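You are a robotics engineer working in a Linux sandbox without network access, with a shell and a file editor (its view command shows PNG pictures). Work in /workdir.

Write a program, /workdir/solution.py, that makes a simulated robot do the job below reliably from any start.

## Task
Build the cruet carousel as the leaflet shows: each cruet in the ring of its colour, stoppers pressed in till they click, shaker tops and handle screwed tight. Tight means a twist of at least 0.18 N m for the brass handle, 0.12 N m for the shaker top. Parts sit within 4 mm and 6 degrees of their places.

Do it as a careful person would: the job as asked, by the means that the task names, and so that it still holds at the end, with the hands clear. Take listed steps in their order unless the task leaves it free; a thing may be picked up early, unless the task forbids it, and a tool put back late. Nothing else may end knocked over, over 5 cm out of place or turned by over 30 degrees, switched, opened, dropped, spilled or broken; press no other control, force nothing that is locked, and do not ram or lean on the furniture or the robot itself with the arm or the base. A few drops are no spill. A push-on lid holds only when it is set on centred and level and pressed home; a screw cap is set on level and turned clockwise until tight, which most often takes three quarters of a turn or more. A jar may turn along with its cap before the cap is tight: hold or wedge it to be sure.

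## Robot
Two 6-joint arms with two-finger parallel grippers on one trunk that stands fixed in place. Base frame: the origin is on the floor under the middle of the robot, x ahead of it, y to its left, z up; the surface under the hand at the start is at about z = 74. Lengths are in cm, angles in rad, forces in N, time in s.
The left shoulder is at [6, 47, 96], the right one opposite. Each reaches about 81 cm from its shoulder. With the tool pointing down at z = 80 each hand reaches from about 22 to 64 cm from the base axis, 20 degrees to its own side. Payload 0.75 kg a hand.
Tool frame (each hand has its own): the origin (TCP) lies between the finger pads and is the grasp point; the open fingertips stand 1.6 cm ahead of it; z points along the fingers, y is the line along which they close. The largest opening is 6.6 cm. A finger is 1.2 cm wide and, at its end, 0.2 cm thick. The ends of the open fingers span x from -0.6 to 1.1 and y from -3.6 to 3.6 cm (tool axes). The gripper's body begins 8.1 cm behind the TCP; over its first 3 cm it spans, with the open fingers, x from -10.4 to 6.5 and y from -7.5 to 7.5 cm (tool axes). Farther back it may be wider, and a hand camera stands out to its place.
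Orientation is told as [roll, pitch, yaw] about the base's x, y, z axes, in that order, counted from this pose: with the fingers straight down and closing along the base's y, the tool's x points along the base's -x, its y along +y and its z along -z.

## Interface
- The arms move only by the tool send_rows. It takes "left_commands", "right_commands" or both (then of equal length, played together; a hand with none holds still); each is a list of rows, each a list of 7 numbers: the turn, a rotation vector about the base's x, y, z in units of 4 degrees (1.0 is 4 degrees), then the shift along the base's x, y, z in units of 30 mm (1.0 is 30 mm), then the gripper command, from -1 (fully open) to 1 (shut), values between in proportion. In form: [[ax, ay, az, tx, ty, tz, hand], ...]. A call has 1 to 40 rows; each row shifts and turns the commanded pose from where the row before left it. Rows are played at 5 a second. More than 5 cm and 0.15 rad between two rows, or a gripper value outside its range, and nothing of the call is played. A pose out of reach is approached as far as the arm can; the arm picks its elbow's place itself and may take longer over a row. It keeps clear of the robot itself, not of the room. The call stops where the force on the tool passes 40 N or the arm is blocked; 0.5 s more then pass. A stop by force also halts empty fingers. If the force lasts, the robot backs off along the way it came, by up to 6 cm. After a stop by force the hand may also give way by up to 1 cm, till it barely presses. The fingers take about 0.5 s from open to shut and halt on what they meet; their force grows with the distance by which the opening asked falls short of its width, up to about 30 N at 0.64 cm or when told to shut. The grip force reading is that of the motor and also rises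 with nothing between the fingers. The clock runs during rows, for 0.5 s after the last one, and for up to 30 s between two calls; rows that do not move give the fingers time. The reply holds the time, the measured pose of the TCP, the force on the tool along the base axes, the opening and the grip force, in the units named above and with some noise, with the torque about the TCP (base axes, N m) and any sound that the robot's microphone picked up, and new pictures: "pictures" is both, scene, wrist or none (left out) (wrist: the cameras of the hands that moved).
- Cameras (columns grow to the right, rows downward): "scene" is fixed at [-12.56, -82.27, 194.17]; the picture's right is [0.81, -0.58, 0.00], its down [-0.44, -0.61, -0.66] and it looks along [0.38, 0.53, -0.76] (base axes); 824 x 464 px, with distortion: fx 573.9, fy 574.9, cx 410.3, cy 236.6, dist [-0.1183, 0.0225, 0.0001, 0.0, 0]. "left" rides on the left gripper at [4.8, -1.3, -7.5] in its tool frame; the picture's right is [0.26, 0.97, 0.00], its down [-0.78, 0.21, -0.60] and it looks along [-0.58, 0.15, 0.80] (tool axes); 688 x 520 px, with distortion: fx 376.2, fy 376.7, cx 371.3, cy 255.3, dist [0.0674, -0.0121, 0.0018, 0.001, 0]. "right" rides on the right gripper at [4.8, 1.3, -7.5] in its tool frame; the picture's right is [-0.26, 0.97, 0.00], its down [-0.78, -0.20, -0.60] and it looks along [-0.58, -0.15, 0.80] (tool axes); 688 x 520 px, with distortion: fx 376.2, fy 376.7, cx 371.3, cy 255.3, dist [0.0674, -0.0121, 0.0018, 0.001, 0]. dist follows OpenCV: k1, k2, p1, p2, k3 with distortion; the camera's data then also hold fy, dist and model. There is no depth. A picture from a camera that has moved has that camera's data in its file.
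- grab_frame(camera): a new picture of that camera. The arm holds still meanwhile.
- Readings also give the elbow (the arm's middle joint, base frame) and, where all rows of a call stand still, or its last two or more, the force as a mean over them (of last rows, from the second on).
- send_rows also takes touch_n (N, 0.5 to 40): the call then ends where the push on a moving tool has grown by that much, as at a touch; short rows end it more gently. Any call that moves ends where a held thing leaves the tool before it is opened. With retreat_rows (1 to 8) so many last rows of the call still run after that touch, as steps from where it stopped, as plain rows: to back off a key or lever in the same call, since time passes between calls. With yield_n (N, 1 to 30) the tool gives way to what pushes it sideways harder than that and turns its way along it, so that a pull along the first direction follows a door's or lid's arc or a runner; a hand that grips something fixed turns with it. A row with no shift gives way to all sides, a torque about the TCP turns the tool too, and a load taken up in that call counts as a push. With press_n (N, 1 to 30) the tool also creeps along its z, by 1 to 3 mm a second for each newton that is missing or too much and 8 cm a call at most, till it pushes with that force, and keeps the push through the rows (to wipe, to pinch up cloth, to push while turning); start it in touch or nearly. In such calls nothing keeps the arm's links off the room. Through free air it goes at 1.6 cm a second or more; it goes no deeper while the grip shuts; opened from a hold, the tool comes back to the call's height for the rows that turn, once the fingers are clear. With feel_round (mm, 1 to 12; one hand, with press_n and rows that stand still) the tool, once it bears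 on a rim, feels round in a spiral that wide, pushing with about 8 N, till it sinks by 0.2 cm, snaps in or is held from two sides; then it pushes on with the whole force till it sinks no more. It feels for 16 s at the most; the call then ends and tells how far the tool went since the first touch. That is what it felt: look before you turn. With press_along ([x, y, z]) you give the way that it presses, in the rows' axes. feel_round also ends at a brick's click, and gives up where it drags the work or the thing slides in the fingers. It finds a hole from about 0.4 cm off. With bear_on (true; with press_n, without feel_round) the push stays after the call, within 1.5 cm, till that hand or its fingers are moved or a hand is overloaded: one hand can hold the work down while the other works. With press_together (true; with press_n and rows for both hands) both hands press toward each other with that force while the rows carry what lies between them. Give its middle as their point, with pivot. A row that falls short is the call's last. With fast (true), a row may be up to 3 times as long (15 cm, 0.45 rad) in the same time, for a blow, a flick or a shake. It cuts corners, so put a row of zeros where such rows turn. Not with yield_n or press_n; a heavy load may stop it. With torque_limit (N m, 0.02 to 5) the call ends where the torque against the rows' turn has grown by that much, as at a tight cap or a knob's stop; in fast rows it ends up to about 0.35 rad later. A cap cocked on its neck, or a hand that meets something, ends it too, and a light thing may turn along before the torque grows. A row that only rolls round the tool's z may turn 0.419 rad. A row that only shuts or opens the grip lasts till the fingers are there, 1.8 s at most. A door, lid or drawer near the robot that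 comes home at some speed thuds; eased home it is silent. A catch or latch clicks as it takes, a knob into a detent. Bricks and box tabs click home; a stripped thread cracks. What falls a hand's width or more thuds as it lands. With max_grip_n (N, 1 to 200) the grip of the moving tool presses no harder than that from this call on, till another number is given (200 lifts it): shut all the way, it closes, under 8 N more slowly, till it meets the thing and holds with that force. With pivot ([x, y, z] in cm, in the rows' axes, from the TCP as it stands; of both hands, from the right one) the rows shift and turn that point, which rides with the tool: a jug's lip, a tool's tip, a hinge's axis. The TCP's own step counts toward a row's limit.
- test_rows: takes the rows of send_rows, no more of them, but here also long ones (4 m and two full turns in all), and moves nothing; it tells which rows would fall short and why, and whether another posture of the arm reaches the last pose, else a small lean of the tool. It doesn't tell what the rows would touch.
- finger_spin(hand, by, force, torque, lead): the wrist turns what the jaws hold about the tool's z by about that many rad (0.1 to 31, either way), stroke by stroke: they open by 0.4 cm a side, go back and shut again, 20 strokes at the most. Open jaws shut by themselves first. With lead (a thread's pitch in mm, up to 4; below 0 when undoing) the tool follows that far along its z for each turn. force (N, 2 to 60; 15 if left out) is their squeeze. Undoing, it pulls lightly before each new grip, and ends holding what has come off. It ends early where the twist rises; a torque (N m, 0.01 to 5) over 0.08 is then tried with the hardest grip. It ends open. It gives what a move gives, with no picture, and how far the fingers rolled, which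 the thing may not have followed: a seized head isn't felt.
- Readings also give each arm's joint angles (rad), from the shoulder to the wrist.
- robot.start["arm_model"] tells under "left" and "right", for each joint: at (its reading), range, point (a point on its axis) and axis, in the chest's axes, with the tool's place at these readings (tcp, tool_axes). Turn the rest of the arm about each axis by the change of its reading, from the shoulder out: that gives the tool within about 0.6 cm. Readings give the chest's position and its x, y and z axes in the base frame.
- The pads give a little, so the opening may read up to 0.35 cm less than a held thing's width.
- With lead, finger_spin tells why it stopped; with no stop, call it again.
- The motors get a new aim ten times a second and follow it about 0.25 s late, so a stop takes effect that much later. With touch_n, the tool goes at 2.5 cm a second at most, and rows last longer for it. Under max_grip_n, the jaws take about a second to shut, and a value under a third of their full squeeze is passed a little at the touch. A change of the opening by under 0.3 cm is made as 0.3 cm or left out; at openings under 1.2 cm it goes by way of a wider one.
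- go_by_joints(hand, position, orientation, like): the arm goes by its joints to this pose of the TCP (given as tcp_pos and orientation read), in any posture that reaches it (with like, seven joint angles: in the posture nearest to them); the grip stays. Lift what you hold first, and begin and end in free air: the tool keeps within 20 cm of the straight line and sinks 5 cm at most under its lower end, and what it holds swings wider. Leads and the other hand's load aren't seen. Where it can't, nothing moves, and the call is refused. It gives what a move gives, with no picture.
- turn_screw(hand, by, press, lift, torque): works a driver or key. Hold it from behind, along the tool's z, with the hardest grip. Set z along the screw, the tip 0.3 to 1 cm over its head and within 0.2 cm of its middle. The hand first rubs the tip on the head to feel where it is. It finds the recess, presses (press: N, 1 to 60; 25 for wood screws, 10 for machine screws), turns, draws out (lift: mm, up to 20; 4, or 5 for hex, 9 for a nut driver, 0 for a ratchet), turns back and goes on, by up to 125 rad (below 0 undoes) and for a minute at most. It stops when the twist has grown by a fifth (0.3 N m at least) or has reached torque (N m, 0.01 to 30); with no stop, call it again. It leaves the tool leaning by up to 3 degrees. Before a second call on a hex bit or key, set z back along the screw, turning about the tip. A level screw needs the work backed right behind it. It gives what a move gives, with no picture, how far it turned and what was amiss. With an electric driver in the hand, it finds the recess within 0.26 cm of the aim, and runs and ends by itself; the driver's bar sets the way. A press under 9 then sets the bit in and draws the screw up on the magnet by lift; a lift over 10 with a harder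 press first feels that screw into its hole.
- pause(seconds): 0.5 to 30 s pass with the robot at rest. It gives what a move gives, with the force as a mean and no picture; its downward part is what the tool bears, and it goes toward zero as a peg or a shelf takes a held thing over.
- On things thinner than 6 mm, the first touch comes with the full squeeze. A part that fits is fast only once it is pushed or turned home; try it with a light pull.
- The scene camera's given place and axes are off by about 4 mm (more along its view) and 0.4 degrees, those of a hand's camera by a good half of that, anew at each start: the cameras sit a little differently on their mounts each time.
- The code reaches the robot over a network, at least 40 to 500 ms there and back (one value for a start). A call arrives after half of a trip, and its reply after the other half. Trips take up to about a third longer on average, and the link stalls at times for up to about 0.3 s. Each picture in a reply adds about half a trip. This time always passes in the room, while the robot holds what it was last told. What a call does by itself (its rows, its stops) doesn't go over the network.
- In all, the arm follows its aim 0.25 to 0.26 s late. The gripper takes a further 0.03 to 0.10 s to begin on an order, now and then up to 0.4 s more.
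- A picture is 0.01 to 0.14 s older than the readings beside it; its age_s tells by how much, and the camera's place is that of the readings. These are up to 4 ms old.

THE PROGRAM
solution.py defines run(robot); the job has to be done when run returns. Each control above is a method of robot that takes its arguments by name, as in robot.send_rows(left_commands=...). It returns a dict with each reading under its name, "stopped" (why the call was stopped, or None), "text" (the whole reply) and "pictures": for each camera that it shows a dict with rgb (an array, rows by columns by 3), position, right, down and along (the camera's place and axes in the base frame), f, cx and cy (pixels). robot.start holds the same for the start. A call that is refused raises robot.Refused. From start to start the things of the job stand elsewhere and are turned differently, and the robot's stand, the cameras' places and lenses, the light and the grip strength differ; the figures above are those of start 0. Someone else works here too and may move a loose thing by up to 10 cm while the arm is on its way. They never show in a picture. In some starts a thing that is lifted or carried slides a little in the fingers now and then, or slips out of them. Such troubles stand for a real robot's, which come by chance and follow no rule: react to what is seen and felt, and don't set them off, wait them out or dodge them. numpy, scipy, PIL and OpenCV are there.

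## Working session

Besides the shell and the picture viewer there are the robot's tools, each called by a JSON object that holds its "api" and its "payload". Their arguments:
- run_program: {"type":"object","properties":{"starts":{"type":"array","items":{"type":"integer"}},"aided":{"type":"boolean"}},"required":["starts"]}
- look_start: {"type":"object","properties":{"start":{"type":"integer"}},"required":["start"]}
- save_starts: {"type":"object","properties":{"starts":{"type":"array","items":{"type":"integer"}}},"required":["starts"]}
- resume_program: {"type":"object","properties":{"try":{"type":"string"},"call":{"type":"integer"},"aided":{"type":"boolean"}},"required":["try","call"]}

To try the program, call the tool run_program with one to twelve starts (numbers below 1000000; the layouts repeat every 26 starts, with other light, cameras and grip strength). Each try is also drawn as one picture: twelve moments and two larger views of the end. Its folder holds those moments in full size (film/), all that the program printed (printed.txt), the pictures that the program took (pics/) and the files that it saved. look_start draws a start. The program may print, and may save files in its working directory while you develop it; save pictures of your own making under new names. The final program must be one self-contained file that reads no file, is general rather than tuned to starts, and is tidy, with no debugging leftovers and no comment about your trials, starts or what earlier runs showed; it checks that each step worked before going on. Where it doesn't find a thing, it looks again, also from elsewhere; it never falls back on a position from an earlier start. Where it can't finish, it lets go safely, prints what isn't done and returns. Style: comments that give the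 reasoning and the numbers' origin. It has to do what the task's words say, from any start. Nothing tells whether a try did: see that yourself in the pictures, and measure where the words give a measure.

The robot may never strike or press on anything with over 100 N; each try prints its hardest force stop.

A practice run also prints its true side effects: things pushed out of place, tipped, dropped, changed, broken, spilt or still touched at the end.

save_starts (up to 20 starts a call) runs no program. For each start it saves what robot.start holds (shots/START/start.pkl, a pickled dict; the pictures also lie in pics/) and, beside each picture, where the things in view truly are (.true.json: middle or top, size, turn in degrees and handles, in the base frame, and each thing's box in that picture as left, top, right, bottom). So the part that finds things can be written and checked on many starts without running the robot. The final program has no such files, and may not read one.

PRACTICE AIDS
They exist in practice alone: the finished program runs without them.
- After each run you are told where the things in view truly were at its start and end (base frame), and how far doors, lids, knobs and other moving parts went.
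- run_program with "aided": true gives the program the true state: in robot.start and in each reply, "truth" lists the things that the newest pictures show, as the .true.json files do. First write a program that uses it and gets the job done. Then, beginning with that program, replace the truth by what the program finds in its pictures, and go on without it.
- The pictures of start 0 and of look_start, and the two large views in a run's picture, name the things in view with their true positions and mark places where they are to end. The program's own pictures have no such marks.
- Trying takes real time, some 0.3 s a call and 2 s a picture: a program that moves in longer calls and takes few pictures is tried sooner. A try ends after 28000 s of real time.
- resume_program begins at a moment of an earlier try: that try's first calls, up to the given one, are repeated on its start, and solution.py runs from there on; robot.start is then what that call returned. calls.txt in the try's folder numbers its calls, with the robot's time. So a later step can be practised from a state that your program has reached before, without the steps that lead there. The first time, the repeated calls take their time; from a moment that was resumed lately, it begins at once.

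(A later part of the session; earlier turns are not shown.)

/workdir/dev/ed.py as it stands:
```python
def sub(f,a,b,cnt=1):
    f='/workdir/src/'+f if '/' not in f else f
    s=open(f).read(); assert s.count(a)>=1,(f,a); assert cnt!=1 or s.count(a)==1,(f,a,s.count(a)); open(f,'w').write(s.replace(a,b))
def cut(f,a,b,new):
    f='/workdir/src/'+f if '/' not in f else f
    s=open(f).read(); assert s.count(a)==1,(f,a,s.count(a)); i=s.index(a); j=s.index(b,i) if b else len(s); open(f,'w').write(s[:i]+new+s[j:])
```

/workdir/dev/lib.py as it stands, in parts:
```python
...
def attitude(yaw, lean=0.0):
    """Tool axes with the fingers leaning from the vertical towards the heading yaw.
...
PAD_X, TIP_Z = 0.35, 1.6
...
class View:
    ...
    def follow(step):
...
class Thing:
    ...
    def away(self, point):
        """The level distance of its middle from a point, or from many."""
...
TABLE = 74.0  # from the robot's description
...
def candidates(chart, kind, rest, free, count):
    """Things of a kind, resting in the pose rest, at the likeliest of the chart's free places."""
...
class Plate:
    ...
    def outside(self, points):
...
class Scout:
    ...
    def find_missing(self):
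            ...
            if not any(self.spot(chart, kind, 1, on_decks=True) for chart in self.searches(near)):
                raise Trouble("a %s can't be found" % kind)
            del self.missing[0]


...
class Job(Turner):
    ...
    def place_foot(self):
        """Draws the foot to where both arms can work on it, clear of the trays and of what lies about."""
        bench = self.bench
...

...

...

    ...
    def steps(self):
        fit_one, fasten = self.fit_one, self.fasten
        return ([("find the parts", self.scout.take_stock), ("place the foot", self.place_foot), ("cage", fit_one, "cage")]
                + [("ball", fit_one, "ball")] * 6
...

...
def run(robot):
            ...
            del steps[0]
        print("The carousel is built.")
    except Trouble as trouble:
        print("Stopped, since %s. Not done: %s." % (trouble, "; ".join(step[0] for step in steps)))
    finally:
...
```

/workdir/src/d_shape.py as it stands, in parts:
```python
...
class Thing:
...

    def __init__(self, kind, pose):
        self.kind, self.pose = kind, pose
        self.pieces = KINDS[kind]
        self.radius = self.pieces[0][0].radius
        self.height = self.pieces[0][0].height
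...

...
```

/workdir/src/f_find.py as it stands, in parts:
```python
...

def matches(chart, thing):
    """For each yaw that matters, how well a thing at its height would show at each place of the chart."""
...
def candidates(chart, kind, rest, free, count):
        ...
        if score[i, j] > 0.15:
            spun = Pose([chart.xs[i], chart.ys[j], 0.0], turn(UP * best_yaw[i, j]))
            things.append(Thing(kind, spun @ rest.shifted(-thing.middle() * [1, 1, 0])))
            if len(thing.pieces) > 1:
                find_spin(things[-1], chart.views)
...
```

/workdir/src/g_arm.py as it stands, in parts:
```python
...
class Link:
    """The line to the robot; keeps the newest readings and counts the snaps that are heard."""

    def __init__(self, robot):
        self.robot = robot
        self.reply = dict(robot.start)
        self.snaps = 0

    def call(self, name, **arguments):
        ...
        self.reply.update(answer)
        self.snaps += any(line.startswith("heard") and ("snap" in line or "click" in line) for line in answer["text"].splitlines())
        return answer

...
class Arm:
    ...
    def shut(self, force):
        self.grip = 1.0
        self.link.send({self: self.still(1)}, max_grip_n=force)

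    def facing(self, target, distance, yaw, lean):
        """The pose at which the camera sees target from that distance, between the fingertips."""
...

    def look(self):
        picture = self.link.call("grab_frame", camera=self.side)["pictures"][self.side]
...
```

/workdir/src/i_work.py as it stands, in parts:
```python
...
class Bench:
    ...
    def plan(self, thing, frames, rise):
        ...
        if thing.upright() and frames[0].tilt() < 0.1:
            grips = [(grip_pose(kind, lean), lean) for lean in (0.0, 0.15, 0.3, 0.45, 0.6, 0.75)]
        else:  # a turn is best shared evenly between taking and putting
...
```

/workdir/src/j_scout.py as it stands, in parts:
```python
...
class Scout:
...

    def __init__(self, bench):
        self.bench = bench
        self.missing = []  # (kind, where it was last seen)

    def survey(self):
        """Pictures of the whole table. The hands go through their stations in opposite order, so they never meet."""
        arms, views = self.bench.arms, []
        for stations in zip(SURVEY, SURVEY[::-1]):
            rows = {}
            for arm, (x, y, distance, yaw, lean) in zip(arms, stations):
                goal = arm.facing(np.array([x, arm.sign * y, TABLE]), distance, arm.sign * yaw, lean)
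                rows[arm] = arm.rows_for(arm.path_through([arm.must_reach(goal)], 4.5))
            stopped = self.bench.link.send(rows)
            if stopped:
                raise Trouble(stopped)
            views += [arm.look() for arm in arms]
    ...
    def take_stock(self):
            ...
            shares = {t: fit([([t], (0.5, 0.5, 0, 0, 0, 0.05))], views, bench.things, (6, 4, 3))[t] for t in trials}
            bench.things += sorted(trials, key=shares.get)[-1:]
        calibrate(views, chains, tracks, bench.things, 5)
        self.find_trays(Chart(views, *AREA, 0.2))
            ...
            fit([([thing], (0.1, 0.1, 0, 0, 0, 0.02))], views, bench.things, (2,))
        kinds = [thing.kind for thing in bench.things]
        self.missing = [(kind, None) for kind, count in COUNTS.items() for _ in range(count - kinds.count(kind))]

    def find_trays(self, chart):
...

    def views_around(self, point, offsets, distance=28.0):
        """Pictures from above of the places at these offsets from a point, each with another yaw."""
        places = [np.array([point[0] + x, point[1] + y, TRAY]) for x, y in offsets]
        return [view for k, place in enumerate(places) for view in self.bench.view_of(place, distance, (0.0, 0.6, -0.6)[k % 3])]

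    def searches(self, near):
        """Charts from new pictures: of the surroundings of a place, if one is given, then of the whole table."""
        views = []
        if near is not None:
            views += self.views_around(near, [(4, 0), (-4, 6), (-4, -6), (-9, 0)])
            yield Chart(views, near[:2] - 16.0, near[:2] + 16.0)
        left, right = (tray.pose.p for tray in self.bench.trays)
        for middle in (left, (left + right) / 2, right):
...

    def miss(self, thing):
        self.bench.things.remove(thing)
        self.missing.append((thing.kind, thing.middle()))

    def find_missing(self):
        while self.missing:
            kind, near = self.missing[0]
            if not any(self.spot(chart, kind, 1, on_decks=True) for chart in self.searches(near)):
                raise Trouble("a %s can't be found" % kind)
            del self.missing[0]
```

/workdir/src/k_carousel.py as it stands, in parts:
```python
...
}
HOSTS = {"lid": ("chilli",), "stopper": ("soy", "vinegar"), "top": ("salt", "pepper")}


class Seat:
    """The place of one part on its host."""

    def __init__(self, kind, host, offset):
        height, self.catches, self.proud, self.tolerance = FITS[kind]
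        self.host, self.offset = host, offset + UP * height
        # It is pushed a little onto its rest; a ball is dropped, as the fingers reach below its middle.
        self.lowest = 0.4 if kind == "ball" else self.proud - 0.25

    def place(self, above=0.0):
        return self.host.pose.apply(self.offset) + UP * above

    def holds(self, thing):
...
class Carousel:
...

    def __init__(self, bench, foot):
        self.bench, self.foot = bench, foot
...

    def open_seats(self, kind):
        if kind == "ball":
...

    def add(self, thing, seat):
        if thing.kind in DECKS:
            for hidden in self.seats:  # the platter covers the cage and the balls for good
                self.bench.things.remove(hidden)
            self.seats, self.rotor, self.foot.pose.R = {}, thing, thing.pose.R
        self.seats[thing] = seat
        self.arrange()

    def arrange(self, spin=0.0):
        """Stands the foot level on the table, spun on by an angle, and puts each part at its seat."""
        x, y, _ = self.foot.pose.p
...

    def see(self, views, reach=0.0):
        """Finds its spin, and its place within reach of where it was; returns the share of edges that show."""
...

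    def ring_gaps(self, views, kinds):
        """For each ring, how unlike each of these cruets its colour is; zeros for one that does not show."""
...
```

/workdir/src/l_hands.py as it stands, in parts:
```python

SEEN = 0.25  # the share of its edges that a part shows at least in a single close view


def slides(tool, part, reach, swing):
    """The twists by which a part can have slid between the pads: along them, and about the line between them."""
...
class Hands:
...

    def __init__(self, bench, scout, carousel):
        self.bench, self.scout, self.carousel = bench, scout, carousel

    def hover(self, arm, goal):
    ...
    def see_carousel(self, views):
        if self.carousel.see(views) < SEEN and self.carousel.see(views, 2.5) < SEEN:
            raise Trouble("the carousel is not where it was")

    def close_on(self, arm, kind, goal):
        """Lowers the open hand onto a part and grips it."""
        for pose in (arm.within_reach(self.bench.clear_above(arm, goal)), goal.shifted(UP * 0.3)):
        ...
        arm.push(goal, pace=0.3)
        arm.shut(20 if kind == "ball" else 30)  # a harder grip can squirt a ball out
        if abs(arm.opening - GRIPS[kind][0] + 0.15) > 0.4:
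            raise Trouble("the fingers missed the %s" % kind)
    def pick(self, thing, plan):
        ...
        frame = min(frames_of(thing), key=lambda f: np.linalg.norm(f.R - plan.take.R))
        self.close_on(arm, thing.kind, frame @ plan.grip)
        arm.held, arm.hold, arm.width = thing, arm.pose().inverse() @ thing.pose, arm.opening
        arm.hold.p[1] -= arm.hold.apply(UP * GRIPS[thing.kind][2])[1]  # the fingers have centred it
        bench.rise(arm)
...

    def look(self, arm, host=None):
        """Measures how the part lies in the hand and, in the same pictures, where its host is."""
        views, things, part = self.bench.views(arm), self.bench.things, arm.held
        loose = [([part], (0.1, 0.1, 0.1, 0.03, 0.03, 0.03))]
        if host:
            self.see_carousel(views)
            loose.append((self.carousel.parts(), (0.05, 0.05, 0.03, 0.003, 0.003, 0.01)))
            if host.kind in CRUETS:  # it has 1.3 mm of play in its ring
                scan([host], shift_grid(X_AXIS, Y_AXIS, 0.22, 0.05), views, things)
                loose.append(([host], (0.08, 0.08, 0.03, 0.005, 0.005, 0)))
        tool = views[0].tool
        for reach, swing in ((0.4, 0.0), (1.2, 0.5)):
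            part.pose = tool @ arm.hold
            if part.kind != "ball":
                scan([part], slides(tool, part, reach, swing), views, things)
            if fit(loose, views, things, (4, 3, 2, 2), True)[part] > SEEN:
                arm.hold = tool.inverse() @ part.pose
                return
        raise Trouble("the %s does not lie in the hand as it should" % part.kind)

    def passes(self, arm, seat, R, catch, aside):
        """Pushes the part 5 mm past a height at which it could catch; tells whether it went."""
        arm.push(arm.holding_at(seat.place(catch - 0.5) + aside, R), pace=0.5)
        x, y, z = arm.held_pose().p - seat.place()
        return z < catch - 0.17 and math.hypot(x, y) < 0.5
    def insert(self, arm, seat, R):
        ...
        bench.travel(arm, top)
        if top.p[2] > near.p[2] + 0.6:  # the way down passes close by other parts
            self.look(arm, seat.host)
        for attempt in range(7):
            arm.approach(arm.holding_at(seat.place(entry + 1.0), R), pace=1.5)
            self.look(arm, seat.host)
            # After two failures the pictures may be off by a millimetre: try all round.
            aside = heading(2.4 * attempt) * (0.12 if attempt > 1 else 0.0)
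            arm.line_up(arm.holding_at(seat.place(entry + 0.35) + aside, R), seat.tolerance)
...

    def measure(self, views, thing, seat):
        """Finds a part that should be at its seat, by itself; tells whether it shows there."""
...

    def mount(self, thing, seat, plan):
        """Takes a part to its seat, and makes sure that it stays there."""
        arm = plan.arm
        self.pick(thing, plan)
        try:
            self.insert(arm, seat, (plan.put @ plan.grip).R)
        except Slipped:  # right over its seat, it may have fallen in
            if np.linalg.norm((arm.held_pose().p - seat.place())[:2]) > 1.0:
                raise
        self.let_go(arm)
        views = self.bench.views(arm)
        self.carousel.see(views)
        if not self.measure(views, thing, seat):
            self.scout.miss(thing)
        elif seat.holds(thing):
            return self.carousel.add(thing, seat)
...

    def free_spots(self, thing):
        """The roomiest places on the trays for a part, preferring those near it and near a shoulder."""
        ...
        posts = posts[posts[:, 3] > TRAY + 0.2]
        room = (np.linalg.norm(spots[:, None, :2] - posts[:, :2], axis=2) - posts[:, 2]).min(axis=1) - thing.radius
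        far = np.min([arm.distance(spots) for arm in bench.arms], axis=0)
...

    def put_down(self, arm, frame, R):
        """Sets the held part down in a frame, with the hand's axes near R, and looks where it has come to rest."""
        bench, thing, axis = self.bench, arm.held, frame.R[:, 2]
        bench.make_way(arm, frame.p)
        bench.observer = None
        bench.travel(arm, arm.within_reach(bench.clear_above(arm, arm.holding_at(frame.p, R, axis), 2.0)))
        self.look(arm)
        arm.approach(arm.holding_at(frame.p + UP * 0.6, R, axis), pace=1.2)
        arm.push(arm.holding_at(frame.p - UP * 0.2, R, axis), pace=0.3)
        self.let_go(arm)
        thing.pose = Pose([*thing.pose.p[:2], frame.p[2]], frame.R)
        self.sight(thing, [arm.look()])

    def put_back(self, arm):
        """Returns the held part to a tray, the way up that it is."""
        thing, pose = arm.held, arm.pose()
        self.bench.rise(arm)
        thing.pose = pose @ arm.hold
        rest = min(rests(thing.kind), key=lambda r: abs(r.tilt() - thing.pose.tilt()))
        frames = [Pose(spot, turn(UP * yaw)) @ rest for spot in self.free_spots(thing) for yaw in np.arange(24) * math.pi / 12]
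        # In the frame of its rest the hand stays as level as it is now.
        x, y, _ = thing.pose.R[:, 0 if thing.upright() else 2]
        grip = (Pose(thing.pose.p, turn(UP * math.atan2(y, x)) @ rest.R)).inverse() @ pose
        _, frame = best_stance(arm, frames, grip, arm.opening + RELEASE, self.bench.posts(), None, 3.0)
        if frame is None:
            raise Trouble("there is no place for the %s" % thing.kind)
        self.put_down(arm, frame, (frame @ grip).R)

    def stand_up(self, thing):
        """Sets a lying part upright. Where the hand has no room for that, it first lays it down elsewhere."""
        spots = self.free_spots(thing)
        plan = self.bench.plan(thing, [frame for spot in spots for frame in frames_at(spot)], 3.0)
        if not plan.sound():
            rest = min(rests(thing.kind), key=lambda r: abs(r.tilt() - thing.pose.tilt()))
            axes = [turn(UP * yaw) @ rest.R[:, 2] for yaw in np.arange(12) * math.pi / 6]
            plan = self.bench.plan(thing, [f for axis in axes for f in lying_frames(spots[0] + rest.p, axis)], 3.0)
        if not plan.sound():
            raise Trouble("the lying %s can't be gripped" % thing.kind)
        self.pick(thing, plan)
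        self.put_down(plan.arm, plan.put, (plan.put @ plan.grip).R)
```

```bash
cd /workdir/dev; cat > /tmp/e1.py <<'EOF'
from ed import *
# ---- link
sub('g_arm.py','''    """The line to the robot; keeps the newest readings and counts the snaps that are heard."""''','''    """The line to the robot; keeps the newest readings and notes when a click is heard."""''')
sub('g_arm.py','self.snaps = 0','self.clicked = False')
sub('g_arm.py','''        self.snaps += any(line.startswith("heard") and ("snap" in line or "click" in line) for line in answer["text"].splitlines())
''','''        sounds = " ".join(line for line in answer["text"].splitlines() if line.startswith("heard"))
        self.clicked |= "snap" in sounds or "click" in sounds
''')
sub('i_work.py','(0.0, 0.15, 0.3, 0.45, 0.6, 0.75)]','(0.0, 0.15, 0.3, 0.45, 0.6, 0.75, 0.9, 1.05)]')
# ---- scout
sub('j_scout.py','''        self.missing = []  # (kind, where it was last seen)
''','''        self.missing = []  # (kind, where it was last seen)
        self.looks = 0
''')
cut('j_scout.py','    def views_around(','    def searches(','''    def views_around(self, point, offsets, distance=28.0):
        """Pictures from above of the places at these offsets from a point.

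        Each has another yaw, so a second look never repeats the first.
        """
        views = []
        for x, y in offsets:
            views += self.bench.view_of(np.array([point[0] + x, point[1] + y, TRAY]), distance, 0.65 * math.sin(2.0 * self.looks))
            self.looks += 1
        return views

''')
cut('j_scout.py','    def find_missing(',None,'''    def find_missing(self):
        """Searches for each missing part; one that is not found stays on the list."""
        missing, self.missing = self.missing, []
        try:
            while missing:
                kind, near = missing[0]
                if not any(self.spot(chart, kind, 1, on_decks=True) for chart in self.searches(near)):
                    self.missing.append(missing[0])
                del missing[0]
        finally:
            self.missing += missing
''')
EOF
python /tmp/e1.py; echo ok
```

```text
okTraceback (most recent call last):
  File "/tmp/e1.py", line 1, in <module>
    from ed import *
ModuleNotFoundError: No module named 'ed'
```

```bash
cd /workdir/dev; cat > /tmp/e1.py <<'EOF'
from ed import *
# ---- link
sub('g_arm.py','''    """The line to the robot; keeps the newest readings and counts the snaps that are heard."""''','''    """The line to the robot; keeps the newest readings and notes when a click is heard."""''')
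sub('g_arm.py','self.snaps = 0','self.clicked = False')
sub('g_arm.py','''        self.snaps += any(line.startswith("heard") and ("snap" in line or "click" in line) for line in answer["text"].splitlines())
''','''        sounds = " ".join(line for line in answer["text"].splitlines() if line.startswith("heard"))
        self.clicked |= "snap" in sounds or "click" in sounds
''')
sub('i_work.py','(0.0, 0.15, 0.3, 0.45, 0.6, 0.75)]','(0.0, 0.15, 0.3, 0.45, 0.6, 0.75, 0.9, 1.05)]')
# ---- scout
sub('j_scout.py','''        self.missing = []  # (kind, where it was last seen)
''','''        self.lost_at = None  # where a part went missing last
        self.looks = 0
''')
sub('j_scout.py','''        kinds = [thing.kind for thing in bench.things]
        self.missing = [(kind, None) for kind, count in COUNTS.items() for _ in range(count - kinds.count(kind))]
''','')
sub('j_scout.py','''            bench.things += sorted(trials, key=shares.get)[-1:]
''','''            if not trials:
                raise Trouble("the %s was not found" % kind)
            bench.things.append(max(trials, key=shares.get))
''')
cut('j_scout.py','    def views_around(','    def searches(','''    def views_around(self, point, offsets, distance=28.0):
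        """Pictures from above of the places at these offsets from a point.

        The yaw changes from each picture to the next, so a second look never repeats the first.
        """
        views = []
        for x, y in offsets:
            place = np.array([point[0] + x, point[1] + y, TRAY])
            views += self.bench.view_of(place, distance, 0.65 * math.sin(2.0 * self.looks))
            self.looks += 1
        return views

''')
cut('j_scout.py','    def miss(',None,'''    def miss(self, thing):
        self.bench.things.remove(thing)
        self.lost_at = thing.middle()

    def find(self, kinds):
        """Searches for one more part for each entry of a list of kinds."""
        for chart in self.searches(self.lost_at) if kinds else ():
            kinds = [kind for kind in kinds if not self.spot(chart, kind, 1, on_decks=True)]
            if not kinds:
                break
''')
# ---- carousel
cut('k_carousel.py','class Seat:','    def place(','''class Seat:
    """The place of one part on its host."""

    def __init__(self, kind, host, offset):
        height, self.catches, self.proud, self.tolerance = FITS[kind]
        self.host, self.offset = host, offset + UP * height
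        # It is pushed a little onto its rest; a ball is dropped, as the fingers reach below its middle.
        self.lowest = 0.4 if kind == "ball" else self.proud - 0.25
        self.loose = self.proud > 0  # it has yet to be screwed down or pressed in
        self.turned = 0.0

''')
cut('k_carousel.py','    def __init__(self, bench, foot):','    def open_seats(','''    def __init__(self, bench):
        self.bench, self.foot = bench, None
        self.seats = {}
        self.covered = []  # the parts that the platter hides
        self.rotor = None
        self.rings = None  # the cruet that belongs in each of the platter's rings

    def parts(self):
        return [self.foot, *self.seats]

    def lacks(self, kind):
        """How many parts of a kind are still to be mounted."""
        return COUNTS[kind] - sum(part.kind == kind for part in (*self.covered, *self.seats))

''')
cut('k_carousel.py','    def add(','    def arrange(','''    def add(self, thing, seat):
        if thing.kind in DECKS:
            self.covered, self.seats = list(self.seats), {}
            for part in self.covered:
                self.bench.things.remove(part)
            self.rotor, self.foot.pose.R = thing, thing.pose.R
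        self.seats[thing] = seat
        self.arrange()

''')
cut('k_carousel.py','    def see(','    def ring_gaps(','''    def see(self, views):
        """Finds its place, close to where it was, and its spin; tells whether it shows there."""
        before = self.foot.pose
        for reach in (0.0, 2.5):
            if self.match(views, reach) > SEEN:
                return True
            self.foot.pose = before
            self.arrange()
            for view in views:
                view.update()
        return False

    def match(self, views, reach):
        """Fits it to the views, after a search within reach; returns the share of its edges that show."""
        self.arrange()
        parts, things = self.parts(), self.bench.things
        if reach:  # by the discs' rims alone, which look the same at any spin
            rims = [Thing(part.kind, part.pose, rims_only=True) for part in parts if part.kind in DECKS]
            shift = best_twist(rims, shift_grid(X_AXIS, Y_AXIS, reach, 0.1), views, things)[0]
            self.foot.pose = self.foot.pose.moved(shift)
        if self.rotor:
            self.find_spin(views, math.pi / (len(self.rotor.pieces) - 1))
        # Play in the wrist puts each view off by up to 6 mm of its own.
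        self.arrange()
        shifts = [best_twist(parts, shift_grid(X_AXIS, Y_AXIS, 0.72, 0.08), [view], things)[0][:3] for view in views]
        for view, shift in zip(views, shifts):
            view.shift(shifts[0] - shift)
        self.foot.pose = self.foot.pose.shifted(shifts[0])
        self.find_spin(views, 0.0)
        if self.rings:
            self.count_rings(views)
        return fit([(parts, (0.2, 0.2, 0.05, 0.01, 0.01, 0.02))], views, things, (4, 3, 2), True)[self.rotor or self.foot]

    def measure(self, views, thing, seat):
        """Finds a part that should be at its seat, by itself; tells whether it shows there."""
        things = self.bench.things
        thing.pose = Pose(seat.place(seat.proud), turn(UP * math.atan2(thing.pose.R[1, 0], thing.pose.R[0, 0])))
        if thing.kind == "ball":
            return fit([([thing], (0.1, 0.1, 0, 0, 0, 0))], views, things, (5, 3, 2, 2), True)[thing] > SEEN
        if thing.kind in DECKS:
            find_spin(thing, views)
        rises = np.arange(-0.1, seat.catches[-1] + 0.3, 0.04) - seat.proud
        scan([thing], np.outer(rises, [0, 0, 1, 0, 0, 0]), views, things)
        share = fit([([thing], (0.15, 0.15, 0.15, 0.03, 0.03, 0.03))], views, things, (5, 3, 2, 2), True)[thing]
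        # The rims of an empty seat can pass for those of its part, so they must not show themselves.
        return share > max(SEEN, showing_through(thing, seat.host, views, things) + 0.12)

''')
sub('k_carousel.py','''HOSTS = {''','''SEEN = 0.25  # the share of its edges that a part shows at least in a single close view
HOSTS = {''')
sub('d_shape.py','''    def __init__(self, kind, pose):
        self.kind, self.pose = kind, pose
        self.pieces = KINDS[kind]
''','''    def __init__(self, kind, pose, rims_only=False):
        self.kind, self.pose = kind, pose
        self.pieces = KINDS[kind][:1] if rims_only else KINDS[kind]
''')
# ---- hands
sub('l_hands.py','''SEEN = 0.25  # the share of its edges that a part shows at least in a single close view


''','')
sub('l_hands.py','''    def __init__(self, bench, scout, carousel):
        self.bench, self.scout, self.carousel = bench, scout, carousel
''','''    def __init__(self, robot):
        self.bench = Bench(Link(robot))
        self.scout, self.carousel = Scout(self.bench), Carousel(self.bench)
''')
sub('l_hands.py','''        if self.carousel.see(views) < SEEN and self.carousel.see(views, 2.5) < SEEN:''','''        if not self.carousel.see(views):''')
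sub('l_hands.py','''    def close_on(self, arm, kind, goal):
        """Lowers the open hand onto a part and grips it."""''','''    def close_on(self, arm, kind, goal, force):
        """Lowers the open hand onto a part and grips it."""''')
sub('l_hands.py','''        arm.shut(20 if kind == "ball" else 30)  # a harder grip can squirt a ball out
        if abs(arm.opening - GRIPS[kind][0] + 0.15) > 0.4:''','''        arm.shut(force)
        if abs(arm.width - GRIPS[kind][0] + 0.15) > 0.4:  # the pads give by up to 3.5 mm''')
sub('g_arm.py','''        self.link.send({self: self.still(1)}, max_grip_n=force)
''','''        self.link.send({self: self.still(1)}, max_grip_n=force)
        self.width = self.opening
''')
sub('l_hands.py','''        self.close_on(arm, thing.kind, frame @ plan.grip)
        arm.held, arm.hold, arm.width = thing, arm.pose().inverse() @ thing.pose, arm.opening
''','''        self.close_on(arm, thing.kind, frame @ plan.grip, 20 if thing.kind == "ball" else 30)  # a ball can squirt out
        arm.held, arm.hold = thing, arm.pose().inverse() @ thing.pose
''')
cut('l_hands.py','    def look(','    def passes(','''    def look(self, arm, host=None):
        """Measures how the part lies in the hand and, in the same pictures, where its host is.

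        Tells whether the part shows in the hand about as it was taken.
        """
        views, things, part = self.bench.views(arm), self.bench.things, arm.held
        loose = [([part], (0.1, 0.1, 0.1, 0.03, 0.03, 0.03))]
        if host:
            self.see_carousel(views)
            loose.append((self.carousel.parts(), (0.05, 0.05, 0.03, 0.003, 0.003, 0.01)))
            if host.kind in CRUETS:  # it has 1.3 mm of play in its ring
                scan([host], shift_grid(X_AXIS, Y_AXIS, 0.22, 0.05), views, things)
                loose.append(([host], (0.08, 0.08, 0.03, 0.005, 0.005, 0)))
        tool = views[0].tool
        for reach, swing in ((0.4, 0.0), (1.2, 0.5)):
            part.pose = tool @ arm.hold
            if part.kind != "ball":
                scan([part], slides(tool, part, reach, swing), views, things)
            if fit(loose, views, things, (4, 3, 2, 2), True)[part] > SEEN:
                arm.hold = tool.inverse() @ part.pose
                return True
        return False

''')
cut('l_hands.py','        if top.p[2] > near.p[2] + 0.6:','            # After two failures','''        if top.p[2] > near.p[2] + 0.6:  # the way down passes close by other parts
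            self.look(arm, seat.host)
        for attempt in range(7):
            arm.approach(arm.holding_at(seat.place(entry + 1.0), R), pace=1.5)
            if not self.look(arm, seat.host):
                raise Trouble("the %s does not lie in the hand as it should" % arm.held.kind)
''')
cut('l_hands.py','    def measure(','    def free_spots(','''    def mount(self, thing, seat, plan):
        """Takes a part to its seat, and makes sure that it stays there."""
        arm, carousel = plan.arm, self.carousel
        self.pick(thing, plan)
        self.bench.link.clicked = False
        self.insert(arm, seat, (plan.put @ plan.grip).R)
        self.let_go(arm)
        views = self.bench.views(arm)
        if not (carousel.see(views) and carousel.measure(views, thing, seat) and seat.holds(thing)):
            thing.pose = Pose(seat.place())
            self.scout.miss(thing)
            raise Trouble("the %s does not show in its seat" % thing.kind)
        carousel.add(thing, seat)

''')
sub('l_hands.py','posts[:, 2]).min(axis=1) - thing.radius','posts[:, 2]).min(axis=1) - thing.size')
cut('l_hands.py','    def put_down(',None,'''    def put_down(self, arm, frame, R):
        """Sets the held part down in a frame, with the hand's axes near R, and looks where it has come to rest."""
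        bench, thing, axis = self.bench, arm.held, frame.R[:, 2]
        bench.make_way(arm, frame.p)
        bench.observer = None
        bench.travel(arm, arm.within_reach(bench.clear_above(arm, arm.holding_at(frame.p, R, axis), 2.0)))
        known = self.look(arm)
        arm.approach(arm.holding_at(frame.p + UP * 0.6, R, axis), pace=1.2)
        arm.push(arm.holding_at(frame.p - UP * 0.2, R, axis), pace=0.3)
        self.let_go(arm)
        thing.pose = Pose([*thing.pose.p[:2], frame.p[2]], frame.R)
        if known:
            self.sight(thing, [arm.look()])
        else:  # a search will tell which way up it is
            self.scout.miss(thing)

    def put_back(self, arm):
        """Returns the held part to a tray, the way up that it is."""
        thing = arm.held
        self.bench.rise(arm)
        thing.pose = arm.held_pose()
        rest = min(rests(thing.kind), key=lambda r: abs(r.tilt() - thing.pose.tilt()))
        frames = [resting(thing.kind, rest, spot, k * math.pi / 12) for spot in self.free_spots(thing) for k in range(24)]
        # The grip as it is, counted from the frame that differs from the part's rest only in yaw.
        own = min(frames_of(thing), key=lambda f: np.linalg.norm(f.R - thing.pose.R)) if rest.tilt() > 0.1 else thing.pose
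        x, y, _ = own.R[:, 1]
        grip = Pose(thing.pose.p, turn(UP * math.atan2(-x, y)) @ rest.R).inverse() @ arm.pose()
        _, frame = best_stance(arm, frames, grip, arm.opening + RELEASE, self.bench.posts(), None, 3.0)
        if frame is None:
            raise Trouble("there is no place for the %s" % thing.kind)
        self.put_down(arm, frame, (frame @ grip).R)

    def set_up(self, thing):
        """Moves a part one step nearer to standing upright in a roomy place.

        One that is upside down is first laid on its side. One that lies where the hand has no room to
        raise it is laid down elsewhere, at best with its head towards the arm.
        """
        bench, spots = self.bench, self.free_spots(thing)
        choices = [] if thing.inverted() else [[frame for spot in spots for frame in frames_at(spot)]]
        for rest in [] if thing.upright() else rests(thing.kind)[1:2]:
            arm = min(bench.arms, key=lambda a: a.distance(spots[0]))
            for yaws in (np.array([0.0, 0.5, -0.5]), np.arange(12) * math.pi / 6):
                laid = [resting(thing.kind, rest, spots[0], arm.bearing(spots[0]) + math.pi + yaw) for yaw in yaws]
                choices.append([frame for pose in laid for frame in frames_at(pose.p, pose.R[:, 2])])
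        for frames in choices:
            plan = bench.plan(thing, frames, 3.0)
            if plan.sound():
                self.pick(thing, plan)
                return self.put_down(plan.arm, plan.put, (plan.put @ plan.grip).R)
        raise Trouble("there is no clear grip for the %s" % thing.kind)
''')
sub('f_find.py','''def matches(chart''','''def resting(kind, rest, place, yaw):
    """The pose of a part that rests as in rest, turned by yaw, with its middle over a place on the ground."""
    return Pose(place, turn(UP * yaw)) @ rest.shifted(-Thing(kind, rest).middle() * [1, 1, 0])


def matches(chart''')
sub('f_find.py','''            spun = Pose([chart.xs[i], chart.ys[j], 0.0], turn(UP * best_yaw[i, j]))
            things.append(Thing(kind, spun @ rest.shifted(-thing.middle() * [1, 1, 0])))
''','''            things.append(Thing(kind, resting(kind, rest, [chart.xs[i], chart.ys[j], 0.0], best_yaw[i, j])))
''')
EOF
PYTHONPATH=. python /tmp/e1.py; echo ok
```

```text
ok
```

```bash
cd /workdir/dev; cat > /tmp/e2.py <<'EOF'
from ed import *
cut('l_hands.py','        # The grip as it is, counted','        _, frame = best_stance(arm, frames, grip','''        x, y, _ = thing.pose.R[:, 2]
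        grip = Pose(thing.pose.p, turn(UP * math.atan2(y, x)) @ rest.R).inverse() @ arm.pose()
''')
EOF
PYTHONPATH=. python /tmp/e2.py
cat > /workdir/src/m_turn.py <<'EOF'


STEP = 0.07  # rad between the poses of a turning hand; two of them fit into a row


class Stroke:
    """One grip's worth of turning: the hand's pose at its start, and the angle about centre that it can go."""

    def __init__(self, merit=-math.inf, arm=None, thing=None, start=None, centre=None, angle=0.0):
        self.merit, self.arm, self.thing = merit, arm, thing
        self.start, self.centre, self.angle = start, centre, angle

    def poses(self):
        return [swung(self.start, self.centre, a) for a in np.linspace(0, self.angle, round(abs(self.angle) / STEP) + 1)]


class Wrench:
    """Turns a gripped part clockwise and feels when it is tight.

    A thread runs free, is stiff for its last 30 degrees or so, and then stops dead.
    """

    # Per kind: the pitch (cm); the angle (rad) that surely runs free, a little less than the thread's
    # length gives; the twist that the task asks for (N m); and the push (N) while it runs free, and at
    # least and at most after that. A shaker would spin along in its ring, but the push wedges it there,
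    # by some 0.011 N m for each newton; beyond 24 N the pads slide.
    THREADS = {"handle": (0.14, 26.0, 0.18, 2.0, 2.0, 2.0), "top": (0.35, 8.8, 0.12, 10.0, 18.0, 24.0)}
    FRICTION = 0.06  # what the wrist reads while a thread runs free (N m), give or take 0.04

    def __init__(self, kind, seat):
        self.pitch, self.free, self.twist, self.light, self.push, self.hardest = self.THREADS[kind]
        self.seat = seat
        self.stiff = 0.0  # the angle turned at more than the twist asked for

    def felt(self, arm):
        """The twist about the upright, from the last joint alone: the others' friction is far larger."""
        axis = arm.read_pose().R[:, 2]
        return float(np.dot(arm.reading("ft_torque"), axis) / axis[2]) - self.FRICTION

    def turn(self, arm, poses):
        """Goes through the poses of a stroke, or till the part is tight."""
        seat, top, done, twist = self.seat, arm.pose().p[2], 0, 0.0
        poses = [Pose([*pose.p[:2], top - self.pitch * STEP * k / (2 * math.pi)], pose.R) for k, pose in enumerate(poses)]
        if seat.turned < self.free:
            done = min(len(poses) - 1, math.ceil((self.free - seat.turned) / STEP))
            seat.turned += STEP * done
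            if arm.bear(poses[done % 2:done + 1:2], -UP * self.light, torque_limit=0.3):
                seat.turned = self.free
                return
        # Fingers that lose their hold on the knurl's flats close a little.
        while done < len(poses) - 1 and seat.loose and arm.opening > arm.width - 0.15:
            count = 1 if twist > 0.05 or self.stiff else min(6, len(poses) - 1 - done)
            if arm.bear(poses[done + count:done:-2][::-1], -UP * self.push):
                return
            done, seat.turned, twist = done + count, seat.turned + STEP * count, self.felt(arm)
            self.stiff += STEP * (twist > self.twist)
            seat.loose = self.stiff < 0.55 and twist < 0.34
            if count == 1 and twist < self.twist + 0.03:
                self.push = min(self.push + 1.0, self.hardest)


class Turner(Hands):
    """Work on parts that are mounted: dragging, turning, screwing and pressing."""

    def hover_over(self, arm, thing, poses, opening):
        """Takes a hand to above the first of the poses at a mounted part, and looks.

        Returns the views, and how far the part is from where it was thought to be.
        """
        before = thing.pose.p
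        self.bench.watch(arm, thing.middle(), poses[::8] + poses[-1:])
        arm.ask_opening(opening)
        self.hover(arm, poses[0])
        views = self.bench.views(arm)
        self.see_carousel(views)
        if thing.kind in ("handle", "stopper", "top"):
            seat = self.carousel.seats[thing]
            if not (self.carousel.measure(views, thing, seat) and seat.holds(thing)):
                raise Trouble("the %s does not show in its seat" % thing.kind)
            seat.proud = max(0.0, thing.pose.p[2] - seat.place()[2])
        return thing.pose.p - before

    def drag(self, place):
        """Slides the bare foot over the table by its spindle."""
        foot = self.carousel.foot
        plan = self.bench.plan(foot, frames_at(place), 6.0)
        if not plan.sound():
            raise Trouble("the foot is out of reach")
        arm, start, end = plan.arm, plan.take @ plan.grip, plan.put @ plan.grip
        shift = self.hover_over(arm, foot, [start, end], open_for("foot"))
        self.close_on(arm, "foot", start.shifted(shift * [1, 1, 0]), 30)
        hold = arm.pose().inverse() @ foot.pose
        for _ in range(3):
            if arm.push(end, pace=0.7) or np.linalg.norm((arm.pose().p - end.p)[:2]) < 0.7:
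                break
            arm.strain = np.zeros(6)  # the soft arm trails: lead by as much again
        foot.pose.p = (arm.pose() @ hold).p
        self.carousel.arrange()
        self.let_go(arm)

    def spin_stroke(self, angle):
        """The best grip, on the rotor's hub or on a cruet, for spinning the rotor by as much of angle as can be."""
        bench, centre, best = self.bench, self.carousel.foot.pose.p, Stroke()
        angles = np.linspace(0, angle, round(abs(angle) / 0.1) + 1)
        for thing in [part for part in self.carousel.seats if part is self.carousel.rotor or part.kind in CRUETS]:
            posts, own = bench.posts(thing), thing.posts()
            for lean, arm in itertools.product((0.0, 0.15, 0.3, 0.45, 0.6), bench.arms):
                grip = grip_pose(thing.kind, lean)
                for start in [frame @ grip for frame in frames_at(thing.pose.p)]:
                    poses = list(itertools.takewhile(lambda pose: arm.reach_left(pose.shifted(UP * 4.0)) > 0.3,
                                                     (swung(start, centre, a) for a in angles)))
                    merit = abs(angles[len(poses) - 1]) - 1.5 * lean if poses else -math.inf
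                    if merit > best.merit + 0.01 and arm.turns_through(poses):
                        clear = hand_gap(start, open_for(thing.kind), posts, own)
                        merit += min(0.0, 3.0 * (clear - 0.7))
                        if merit > best.merit and clear > 0.4:
                            best = Stroke(merit, arm, thing, start, centre, angles[len(poses) - 1])
        return best

    def bring_round(self, seat, arm):
        """Spins the rotor till a seat faces an arm."""
        for _ in range(5):
            angle = self.carousel.spin_to_face(seat.place(), arm)
            stroke = self.spin_stroke(angle) if abs(angle) > 0.35 else Stroke()
            if abs(stroke.angle) < 0.25:
                return
            shift = self.hover_over(stroke.arm, stroke.thing, stroke.poses(), open_for(stroke.thing.kind))
            stroke.start, stroke.centre = stroke.start.shifted(shift * [1, 1, 0]), self.carousel.foot.pose.p
            self.close_on(stroke.arm, stroke.thing.kind, stroke.start, 30)
            stroke.arm.follow(stroke.poses())
            self.carousel.arrange(stroke.angle)
            self.let_go(stroke.arm)
            self.see_carousel(self.bench.views(stroke.arm))

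    def screw_stroke(self, thing):
        """The longest clockwise stroke with the least lean."""
        bench, best = self.bench, Stroke()
        posts, own, opening = bench.posts(thing), thing.posts(), GRIPS[thing.kind][0] + RELEASE
        for lean, arm in itertools.product((0.0, 0.1, 0.2, 0.3, 0.45, 0.6), bench.arms):
            grip = grip_pose(thing.kind, lean, 0.05)  # on the wrist's own axis, which then does nearly all the turning
            yaws = arm.bearing(thing.pose.p) - np.arange(-26, 27) * 0.1
            poses = [Pose(thing.pose.p, turn(UP * yaw)) @ grip for yaw in yaws]
            free = [arm.reach_left(pose.shifted(UP * 2.0)) > 0.3 and arm.joints_for(pose) is not None
                    and hand_gap(pose, opening, posts, own) > 0.4 for pose in poses]
            for ok, run in itertools.groupby(zip(free, poses), lambda pair: pair[0]):
                run = [pose for _, pose in run]
                angle = 0.1 * (len(run) - 1)
                merit = min(angle, 3.0) + 0.02 * angle - 3.0 * lean + 0.02 * min(arm.reach_left(run[0]), 5.0)
                if ok and angle > 0.45 and merit > best.merit:
                    best = Stroke(merit, arm, thing, run[0], thing.pose.p, -angle)
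        return best

    def screw(self, thing):
        """Turns a part down its thread, stroke by stroke, till it is tight."""
        seat = self.carousel.seats[thing]
        wrench, limit = Wrench(thing.kind, seat), seat.turned + 2.0 * Wrench.THREADS[thing.kind][1]
        if thing.kind == "top" and self.screw_stroke(thing).merit < 2.0:
            self.bring_round(seat, min(self.bench.arms, key=lambda a: a.distance(self.carousel.foot.pose.p)))
        while seat.loose:
            stroke = self.screw_stroke(thing)
            if stroke.arm is None:
                raise Trouble("there is no room to turn the %s" % thing.kind)
            if seat.turned > limit:
                raise Trouble("the %s turns without getting tight" % thing.kind)
            poses = stroke.poses()
            shift = self.hover_over(stroke.arm, thing, poses, GRIPS[thing.kind][0] + RELEASE)
            poses = [pose.shifted(shift) for pose in poses]
            self.close_on(stroke.arm, thing.kind, poses[0], 200)
            wrench.turn(stroke.arm, poses)
            self.let_go(stroke.arm)
        seat.proud = 0.0

    def press(self, thing):
        """Presses a stopper in with the tips of the shut fingers, harder and harder till it clicks."""
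        bench, link, best = self.bench, self.bench.link, (-math.inf, None, None)
        for lean, arm in itertools.product((0.0, 0.15, 0.3, 0.45, 0.6), bench.arms):
            R = attitude(0.0, lean)  # a leaning tip bears on its corner
            grip = Pose(UP * thing.height - R @ [PAD_X + min(3.0 * lean, 0.6), 0.0, TIP_Z], R)
            merit, frame = best_stance(arm, frames_at(thing.pose.p), grip, 0.0, bench.posts(thing), None, 3.0)
            if merit - lean > best[0]:
                best = (merit - lean, arm, frame @ grip)
        _, arm, goal = best
        if arm and not link.clicked:  # it may have clicked as it was set in
            goal = goal.shifted(self.hover_over(arm, thing, [goal], 4.0))
            arm.shut(30)
            arm.line_up(goal.shifted(UP * 0.4), 0.15)
            for force in (10.0, 15.0, 20.0, 25.0):
                if link.clicked or arm.bear([goal], -UP * force):
                    break
            arm.relax()
            bench.rise(arm)
        if not link.clicked:
            raise Trouble("the stopper has not clicked")
        seat = self.carousel.seats[thing]
        link.clicked, seat.loose, seat.proud = False, False, 0.0
EOF
cat > /workdir/src/z_run.py <<'EOF'


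# The leaflet's order, after the foot; within a group any order will do.
ORDER = (("cage",), ("ball",), ("platter",), ("collar",), ("handle",), CRUETS, ("lid",), ("stopper",), ("top",))
PATIENCE = 10  # tries without progress, after which the job is given up


class Job(Turner):
    """The leaflet's steps. What is done next follows from what is seen to be done, so trouble only sets it back."""

    def __init__(self, robot):
        super().__init__(robot)
        self.foot_placed = False
        self.checked = True

    def unmounted(self, kind):
        return [thing for thing in self.bench.things if thing.kind == kind and thing not in self.carousel.seats]

    def missing(self, kinds):
        """A kind for each part of these kinds that is neither mounted nor known to lie somewhere."""
        return [kind for kind in kinds for _ in range(self.carousel.lacks(kind) - len(self.unmounted(kind)))]

    def due(self):
        """The kinds of the parts that may be mounted next."""
        groups = ([kind for kind in kinds if self.carousel.lacks(kind)] for kinds in ORDER)
        return next(filter(None, groups), [])

    def find_parts(self):
        self.scout.take_stock()
        self.carousel.foot, = self.unmounted("foot")
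        self.scout.find(self.missing(COUNTS))

    def place_foot(self):
        """Draws the foot to where both arms can work on it, clear of the trays and of what lies about."""
        bench, foot = self.bench, self.carousel.foot
        # The table ends 3.6 cm before the trays, and the arms' plate needs some distance.
        front = max(33.0, min(tray.border(1.0)[0][:, 0].min() for tray in bench.trays) + 5.5)
        places = np.array([(x, y, TABLE) for x in np.arange(front, 64.0, 0.5) for y in np.arange(-20.0, 20.0, 0.5)])
        ways = foot.pose.p + np.linspace(0.3, 1.0, 4)[:, None, None] * (places - foot.pose.p)
        rooms = [tray.outside(ways) - 0.3 for tray in bench.trays]
        rooms += [thing.away(ways) - thing.radius - 1.0 for thing in bench.things if thing is not foot]
        room = np.min(rooms, axis=(0, 1)) - foot.radius

        def cost(points):
            left, right = (arm.distance(points) for arm in bench.arms)
            # The right arm has most to do; and whichever is nearer should reach the handle without a lean.
            return np.maximum(left, right + 1.0) + 0.3 * np.maximum(np.minimum(left, right), 54.0)

        costs = cost(places) + 0.1 * foot.away(places) + 5.0 * np.maximum(1.5 - room, 0.0)
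        if costs.min() < cost(foot.pose.p) - 2.0:
            self.drag(places[costs.argmin()])
            self.checked = False
        self.foot_placed = True

    def best_plan(self, thing, seat):
        return self.bench.plan(thing, frames_at(seat.place(max(seat.lowest, 0.0))), seat.catches[0] + 2.5)

    def fit_one(self):
        """Mounts whichever of the parts that are due is easiest just now, or sets one up for that."""
        carousel, kinds = self.carousel, self.due()
        self.scout.find(self.missing(kinds))
        things = sorted((thing for kind in kinds for thing in self.unmounted(kind)), key=lambda t: -t.away(carousel.foot.pose.p))
        if not things:
            raise Trouble("a %s can't be found" % kinds[0])
        nearest = {thing.kind: thing for thing in things if thing.upright()}
        if not nearest:
            return self.set_up(things[-1])
        options = [(self.best_plan(thing, seat), thing, seat) for kind, thing in nearest.items() for seat in carousel.open_seats(kind)]
        plan, thing, seat = max(options, key=lambda option: option[0].merit)
        if carousel.foot.away(seat.place()) > 1.0:
            # Spin the rotor first where that makes the work a good deal easier.
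            arm = plan.arm or min(self.bench.arms, key=lambda a: a.distance(thing.middle()))
            angle = carousel.spin_to_face(seat.place(), arm)
            carousel.arrange(angle)
            gain = self.best_plan(thing, seat).merit - max(plan.merit, -10.0)
            carousel.arrange(-angle)
            if gain > 0.35:
                self.bring_round(seat, arm)
                plan = self.best_plan(thing, seat)
        if not plan.sound():
            return self.set_up(thing)
        self.mount(thing, seat, plan)
        self.checked = self.due() != ["platter"]  # a last look at the balls before it covers them

    def fasten(self):
        thing = next(thing for thing, seat in self.carousel.seats.items() if seat.loose)
        if thing.kind == "stopper":
            self.press(thing)
        else:
            self.screw(thing)
            self.checked = False

    def overview(self):
        """Pictures of the carousel from three sides. If it has been moved, it is searched for."""
        carousel, scout = self.carousel, self.scout
        views = scout.views_around(carousel.foot.pose.p, [(0, 0)] * 3, 30.0)
        if carousel.see(views):
            return views
        disc, before = carousel.rotor or carousel.foot, carousel.foot.pose
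        for chart in scout.searches(before.p):
            for trial in candidates(chart, disc.kind, Pose(UP * disc.pose.p[2]), scout.free(chart, 5.0, *carousel.parts()), 1):
                carousel.foot.pose = Pose(trial.pose.p, before.R)
                carousel.arrange()
                views = scout.views_around(trial.pose.p, [(0, 0)] * 3, 30.0)
                if carousel.see(views):
                    self.foot_placed = bool(carousel.seats)
                    return views
        carousel.foot.pose = before
        carousel.arrange()
        raise Trouble("the carousel can't be found")

    def review(self):
        """Looks the carousel over, and brings the notes on what is mounted up to date."""
        carousel, views = self.carousel, self.overview()
        if carousel.rotor and carousel.rotor.kind == "platter" and not carousel.rings:
            carousel.read_rings(views)
        hosts = [seat.host for seat in carousel.seats.values()]
        for thing, seat in list(carousel.seats.items()):
            held_down = thing.kind == "collar" and not carousel.lacks("handle")
            if thing is carousel.rotor or thing in hosts or held_down:
                continue
            shows = carousel.measure(views, thing, seat)
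            if thing.kind in (*Wrench.THREADS, "stopper") and not seat.loose:
                # A third of a centimetre is more than the pictures err by.
                seat.loose = shows and thing.kind != "stopper" and thing.pose.p[2] > seat.place()[2] + 0.33
            elif not (shows and seat.holds(thing)):
                del carousel.seats[thing]
                self.scout.miss(thing)
        # A part that has gone missing may lie in its seat, or askew on it.
        for kind in set(self.missing(self.due())):
            for seat in carousel.open_seats(kind):
                thing = Thing(kind, Pose(seat.place()))
                if self.missing([kind]) and carousel.measure(views, thing, seat) and self.scout.looks_right(thing, views):
                    self.bench.things.append(thing)
                    if seat.holds(thing):
                        carousel.add(thing, seat)
        carousel.arrange()

    def free_hand(self, arm):
        """Sets down what a hand holds, or notes what it has lost, and lifts it clear."""
        if arm.held and arm.has_lost():
            arm.held.pose = arm.held_pose()
            self.scout.miss(arm.held)
            arm.held = None
        if arm.held:
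            self.put_back(arm)
        elif arm.grip == 1.0 or self.bench.clearance(arm, arm.pose(), self.bench.posts()) < 1.2:
            self.let_go(arm)

    def steps_left(self):
        """What is still to be done, in order, as (words, action)."""
        carousel = self.carousel
        steps = [("find the parts", self.find_parts)] * (carousel.foot is None)
        steps += [("place the foot", self.place_foot)] * (not self.foot_placed)
        steps += [("fasten the " + thing.kind, self.fasten) for thing, seat in carousel.seats.items() if seat.loose]
        steps += [("mount a " + kind, self.fit_one) for kinds in ORDER for kind in kinds for _ in range(carousel.lacks(kind))]
        return steps

    def advance(self):
        """After trouble, or work that may have shifted something, it looks the carousel over; else it does a step."""
        if self.checked:
            return self.steps_left()[0][1]()
        for arm in self.bench.arms:
            self.free_hand(arm)
        if self.carousel.foot:
            self.review()
        self.checked = True

    def work(self):
        fewest, idle = math.inf, 0
        while (self.steps_left() or not self.checked) and idle < 2 * PATIENCE:
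            try:
                self.advance()
            except Trouble as trouble:
                print("Looking again, since %s." % trouble)
                self.checked = False
            left = len(self.steps_left())
            fewest, idle = min(fewest, left), 0 if left < fewest else idle + 1

    def clear_hand(self, arm):
        """Leaves a hand empty and away from the work, whatever has happened."""
        try:
            self.free_hand(arm)
        except Trouble:  # then its load is lowered right here, till it rests on something
            pose = arm.pose()
            arm.push(pose.shifted(UP * (TRAY + TIP_Z - pose.p[2])), touch_n=12)
            self.let_go(arm)
        self.bench.park(arm)


def run(robot):
    job = Job(robot)
    job.work()
    for arm in job.bench.arms:
        try:
            job.clear_hand(arm)
        except Trouble as trouble:
            print("The %s hand stays where it is, since %s." % (arm.side, trouble))
    left = [words for words, _ in job.steps_left()] + ["check the result"] * (not job.checked)
    print("Not done: %s." % "; ".join(left) if left else "The carousel is built.")
EOF
cd /workdir; cat src/[a-z]_*.py > dev/lib.py; python -m pyflakes dev/lib.py; awk 'length>120' dev/lib.py | wc -l
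```

```text
24
python3.13: No module named pyflakes
```

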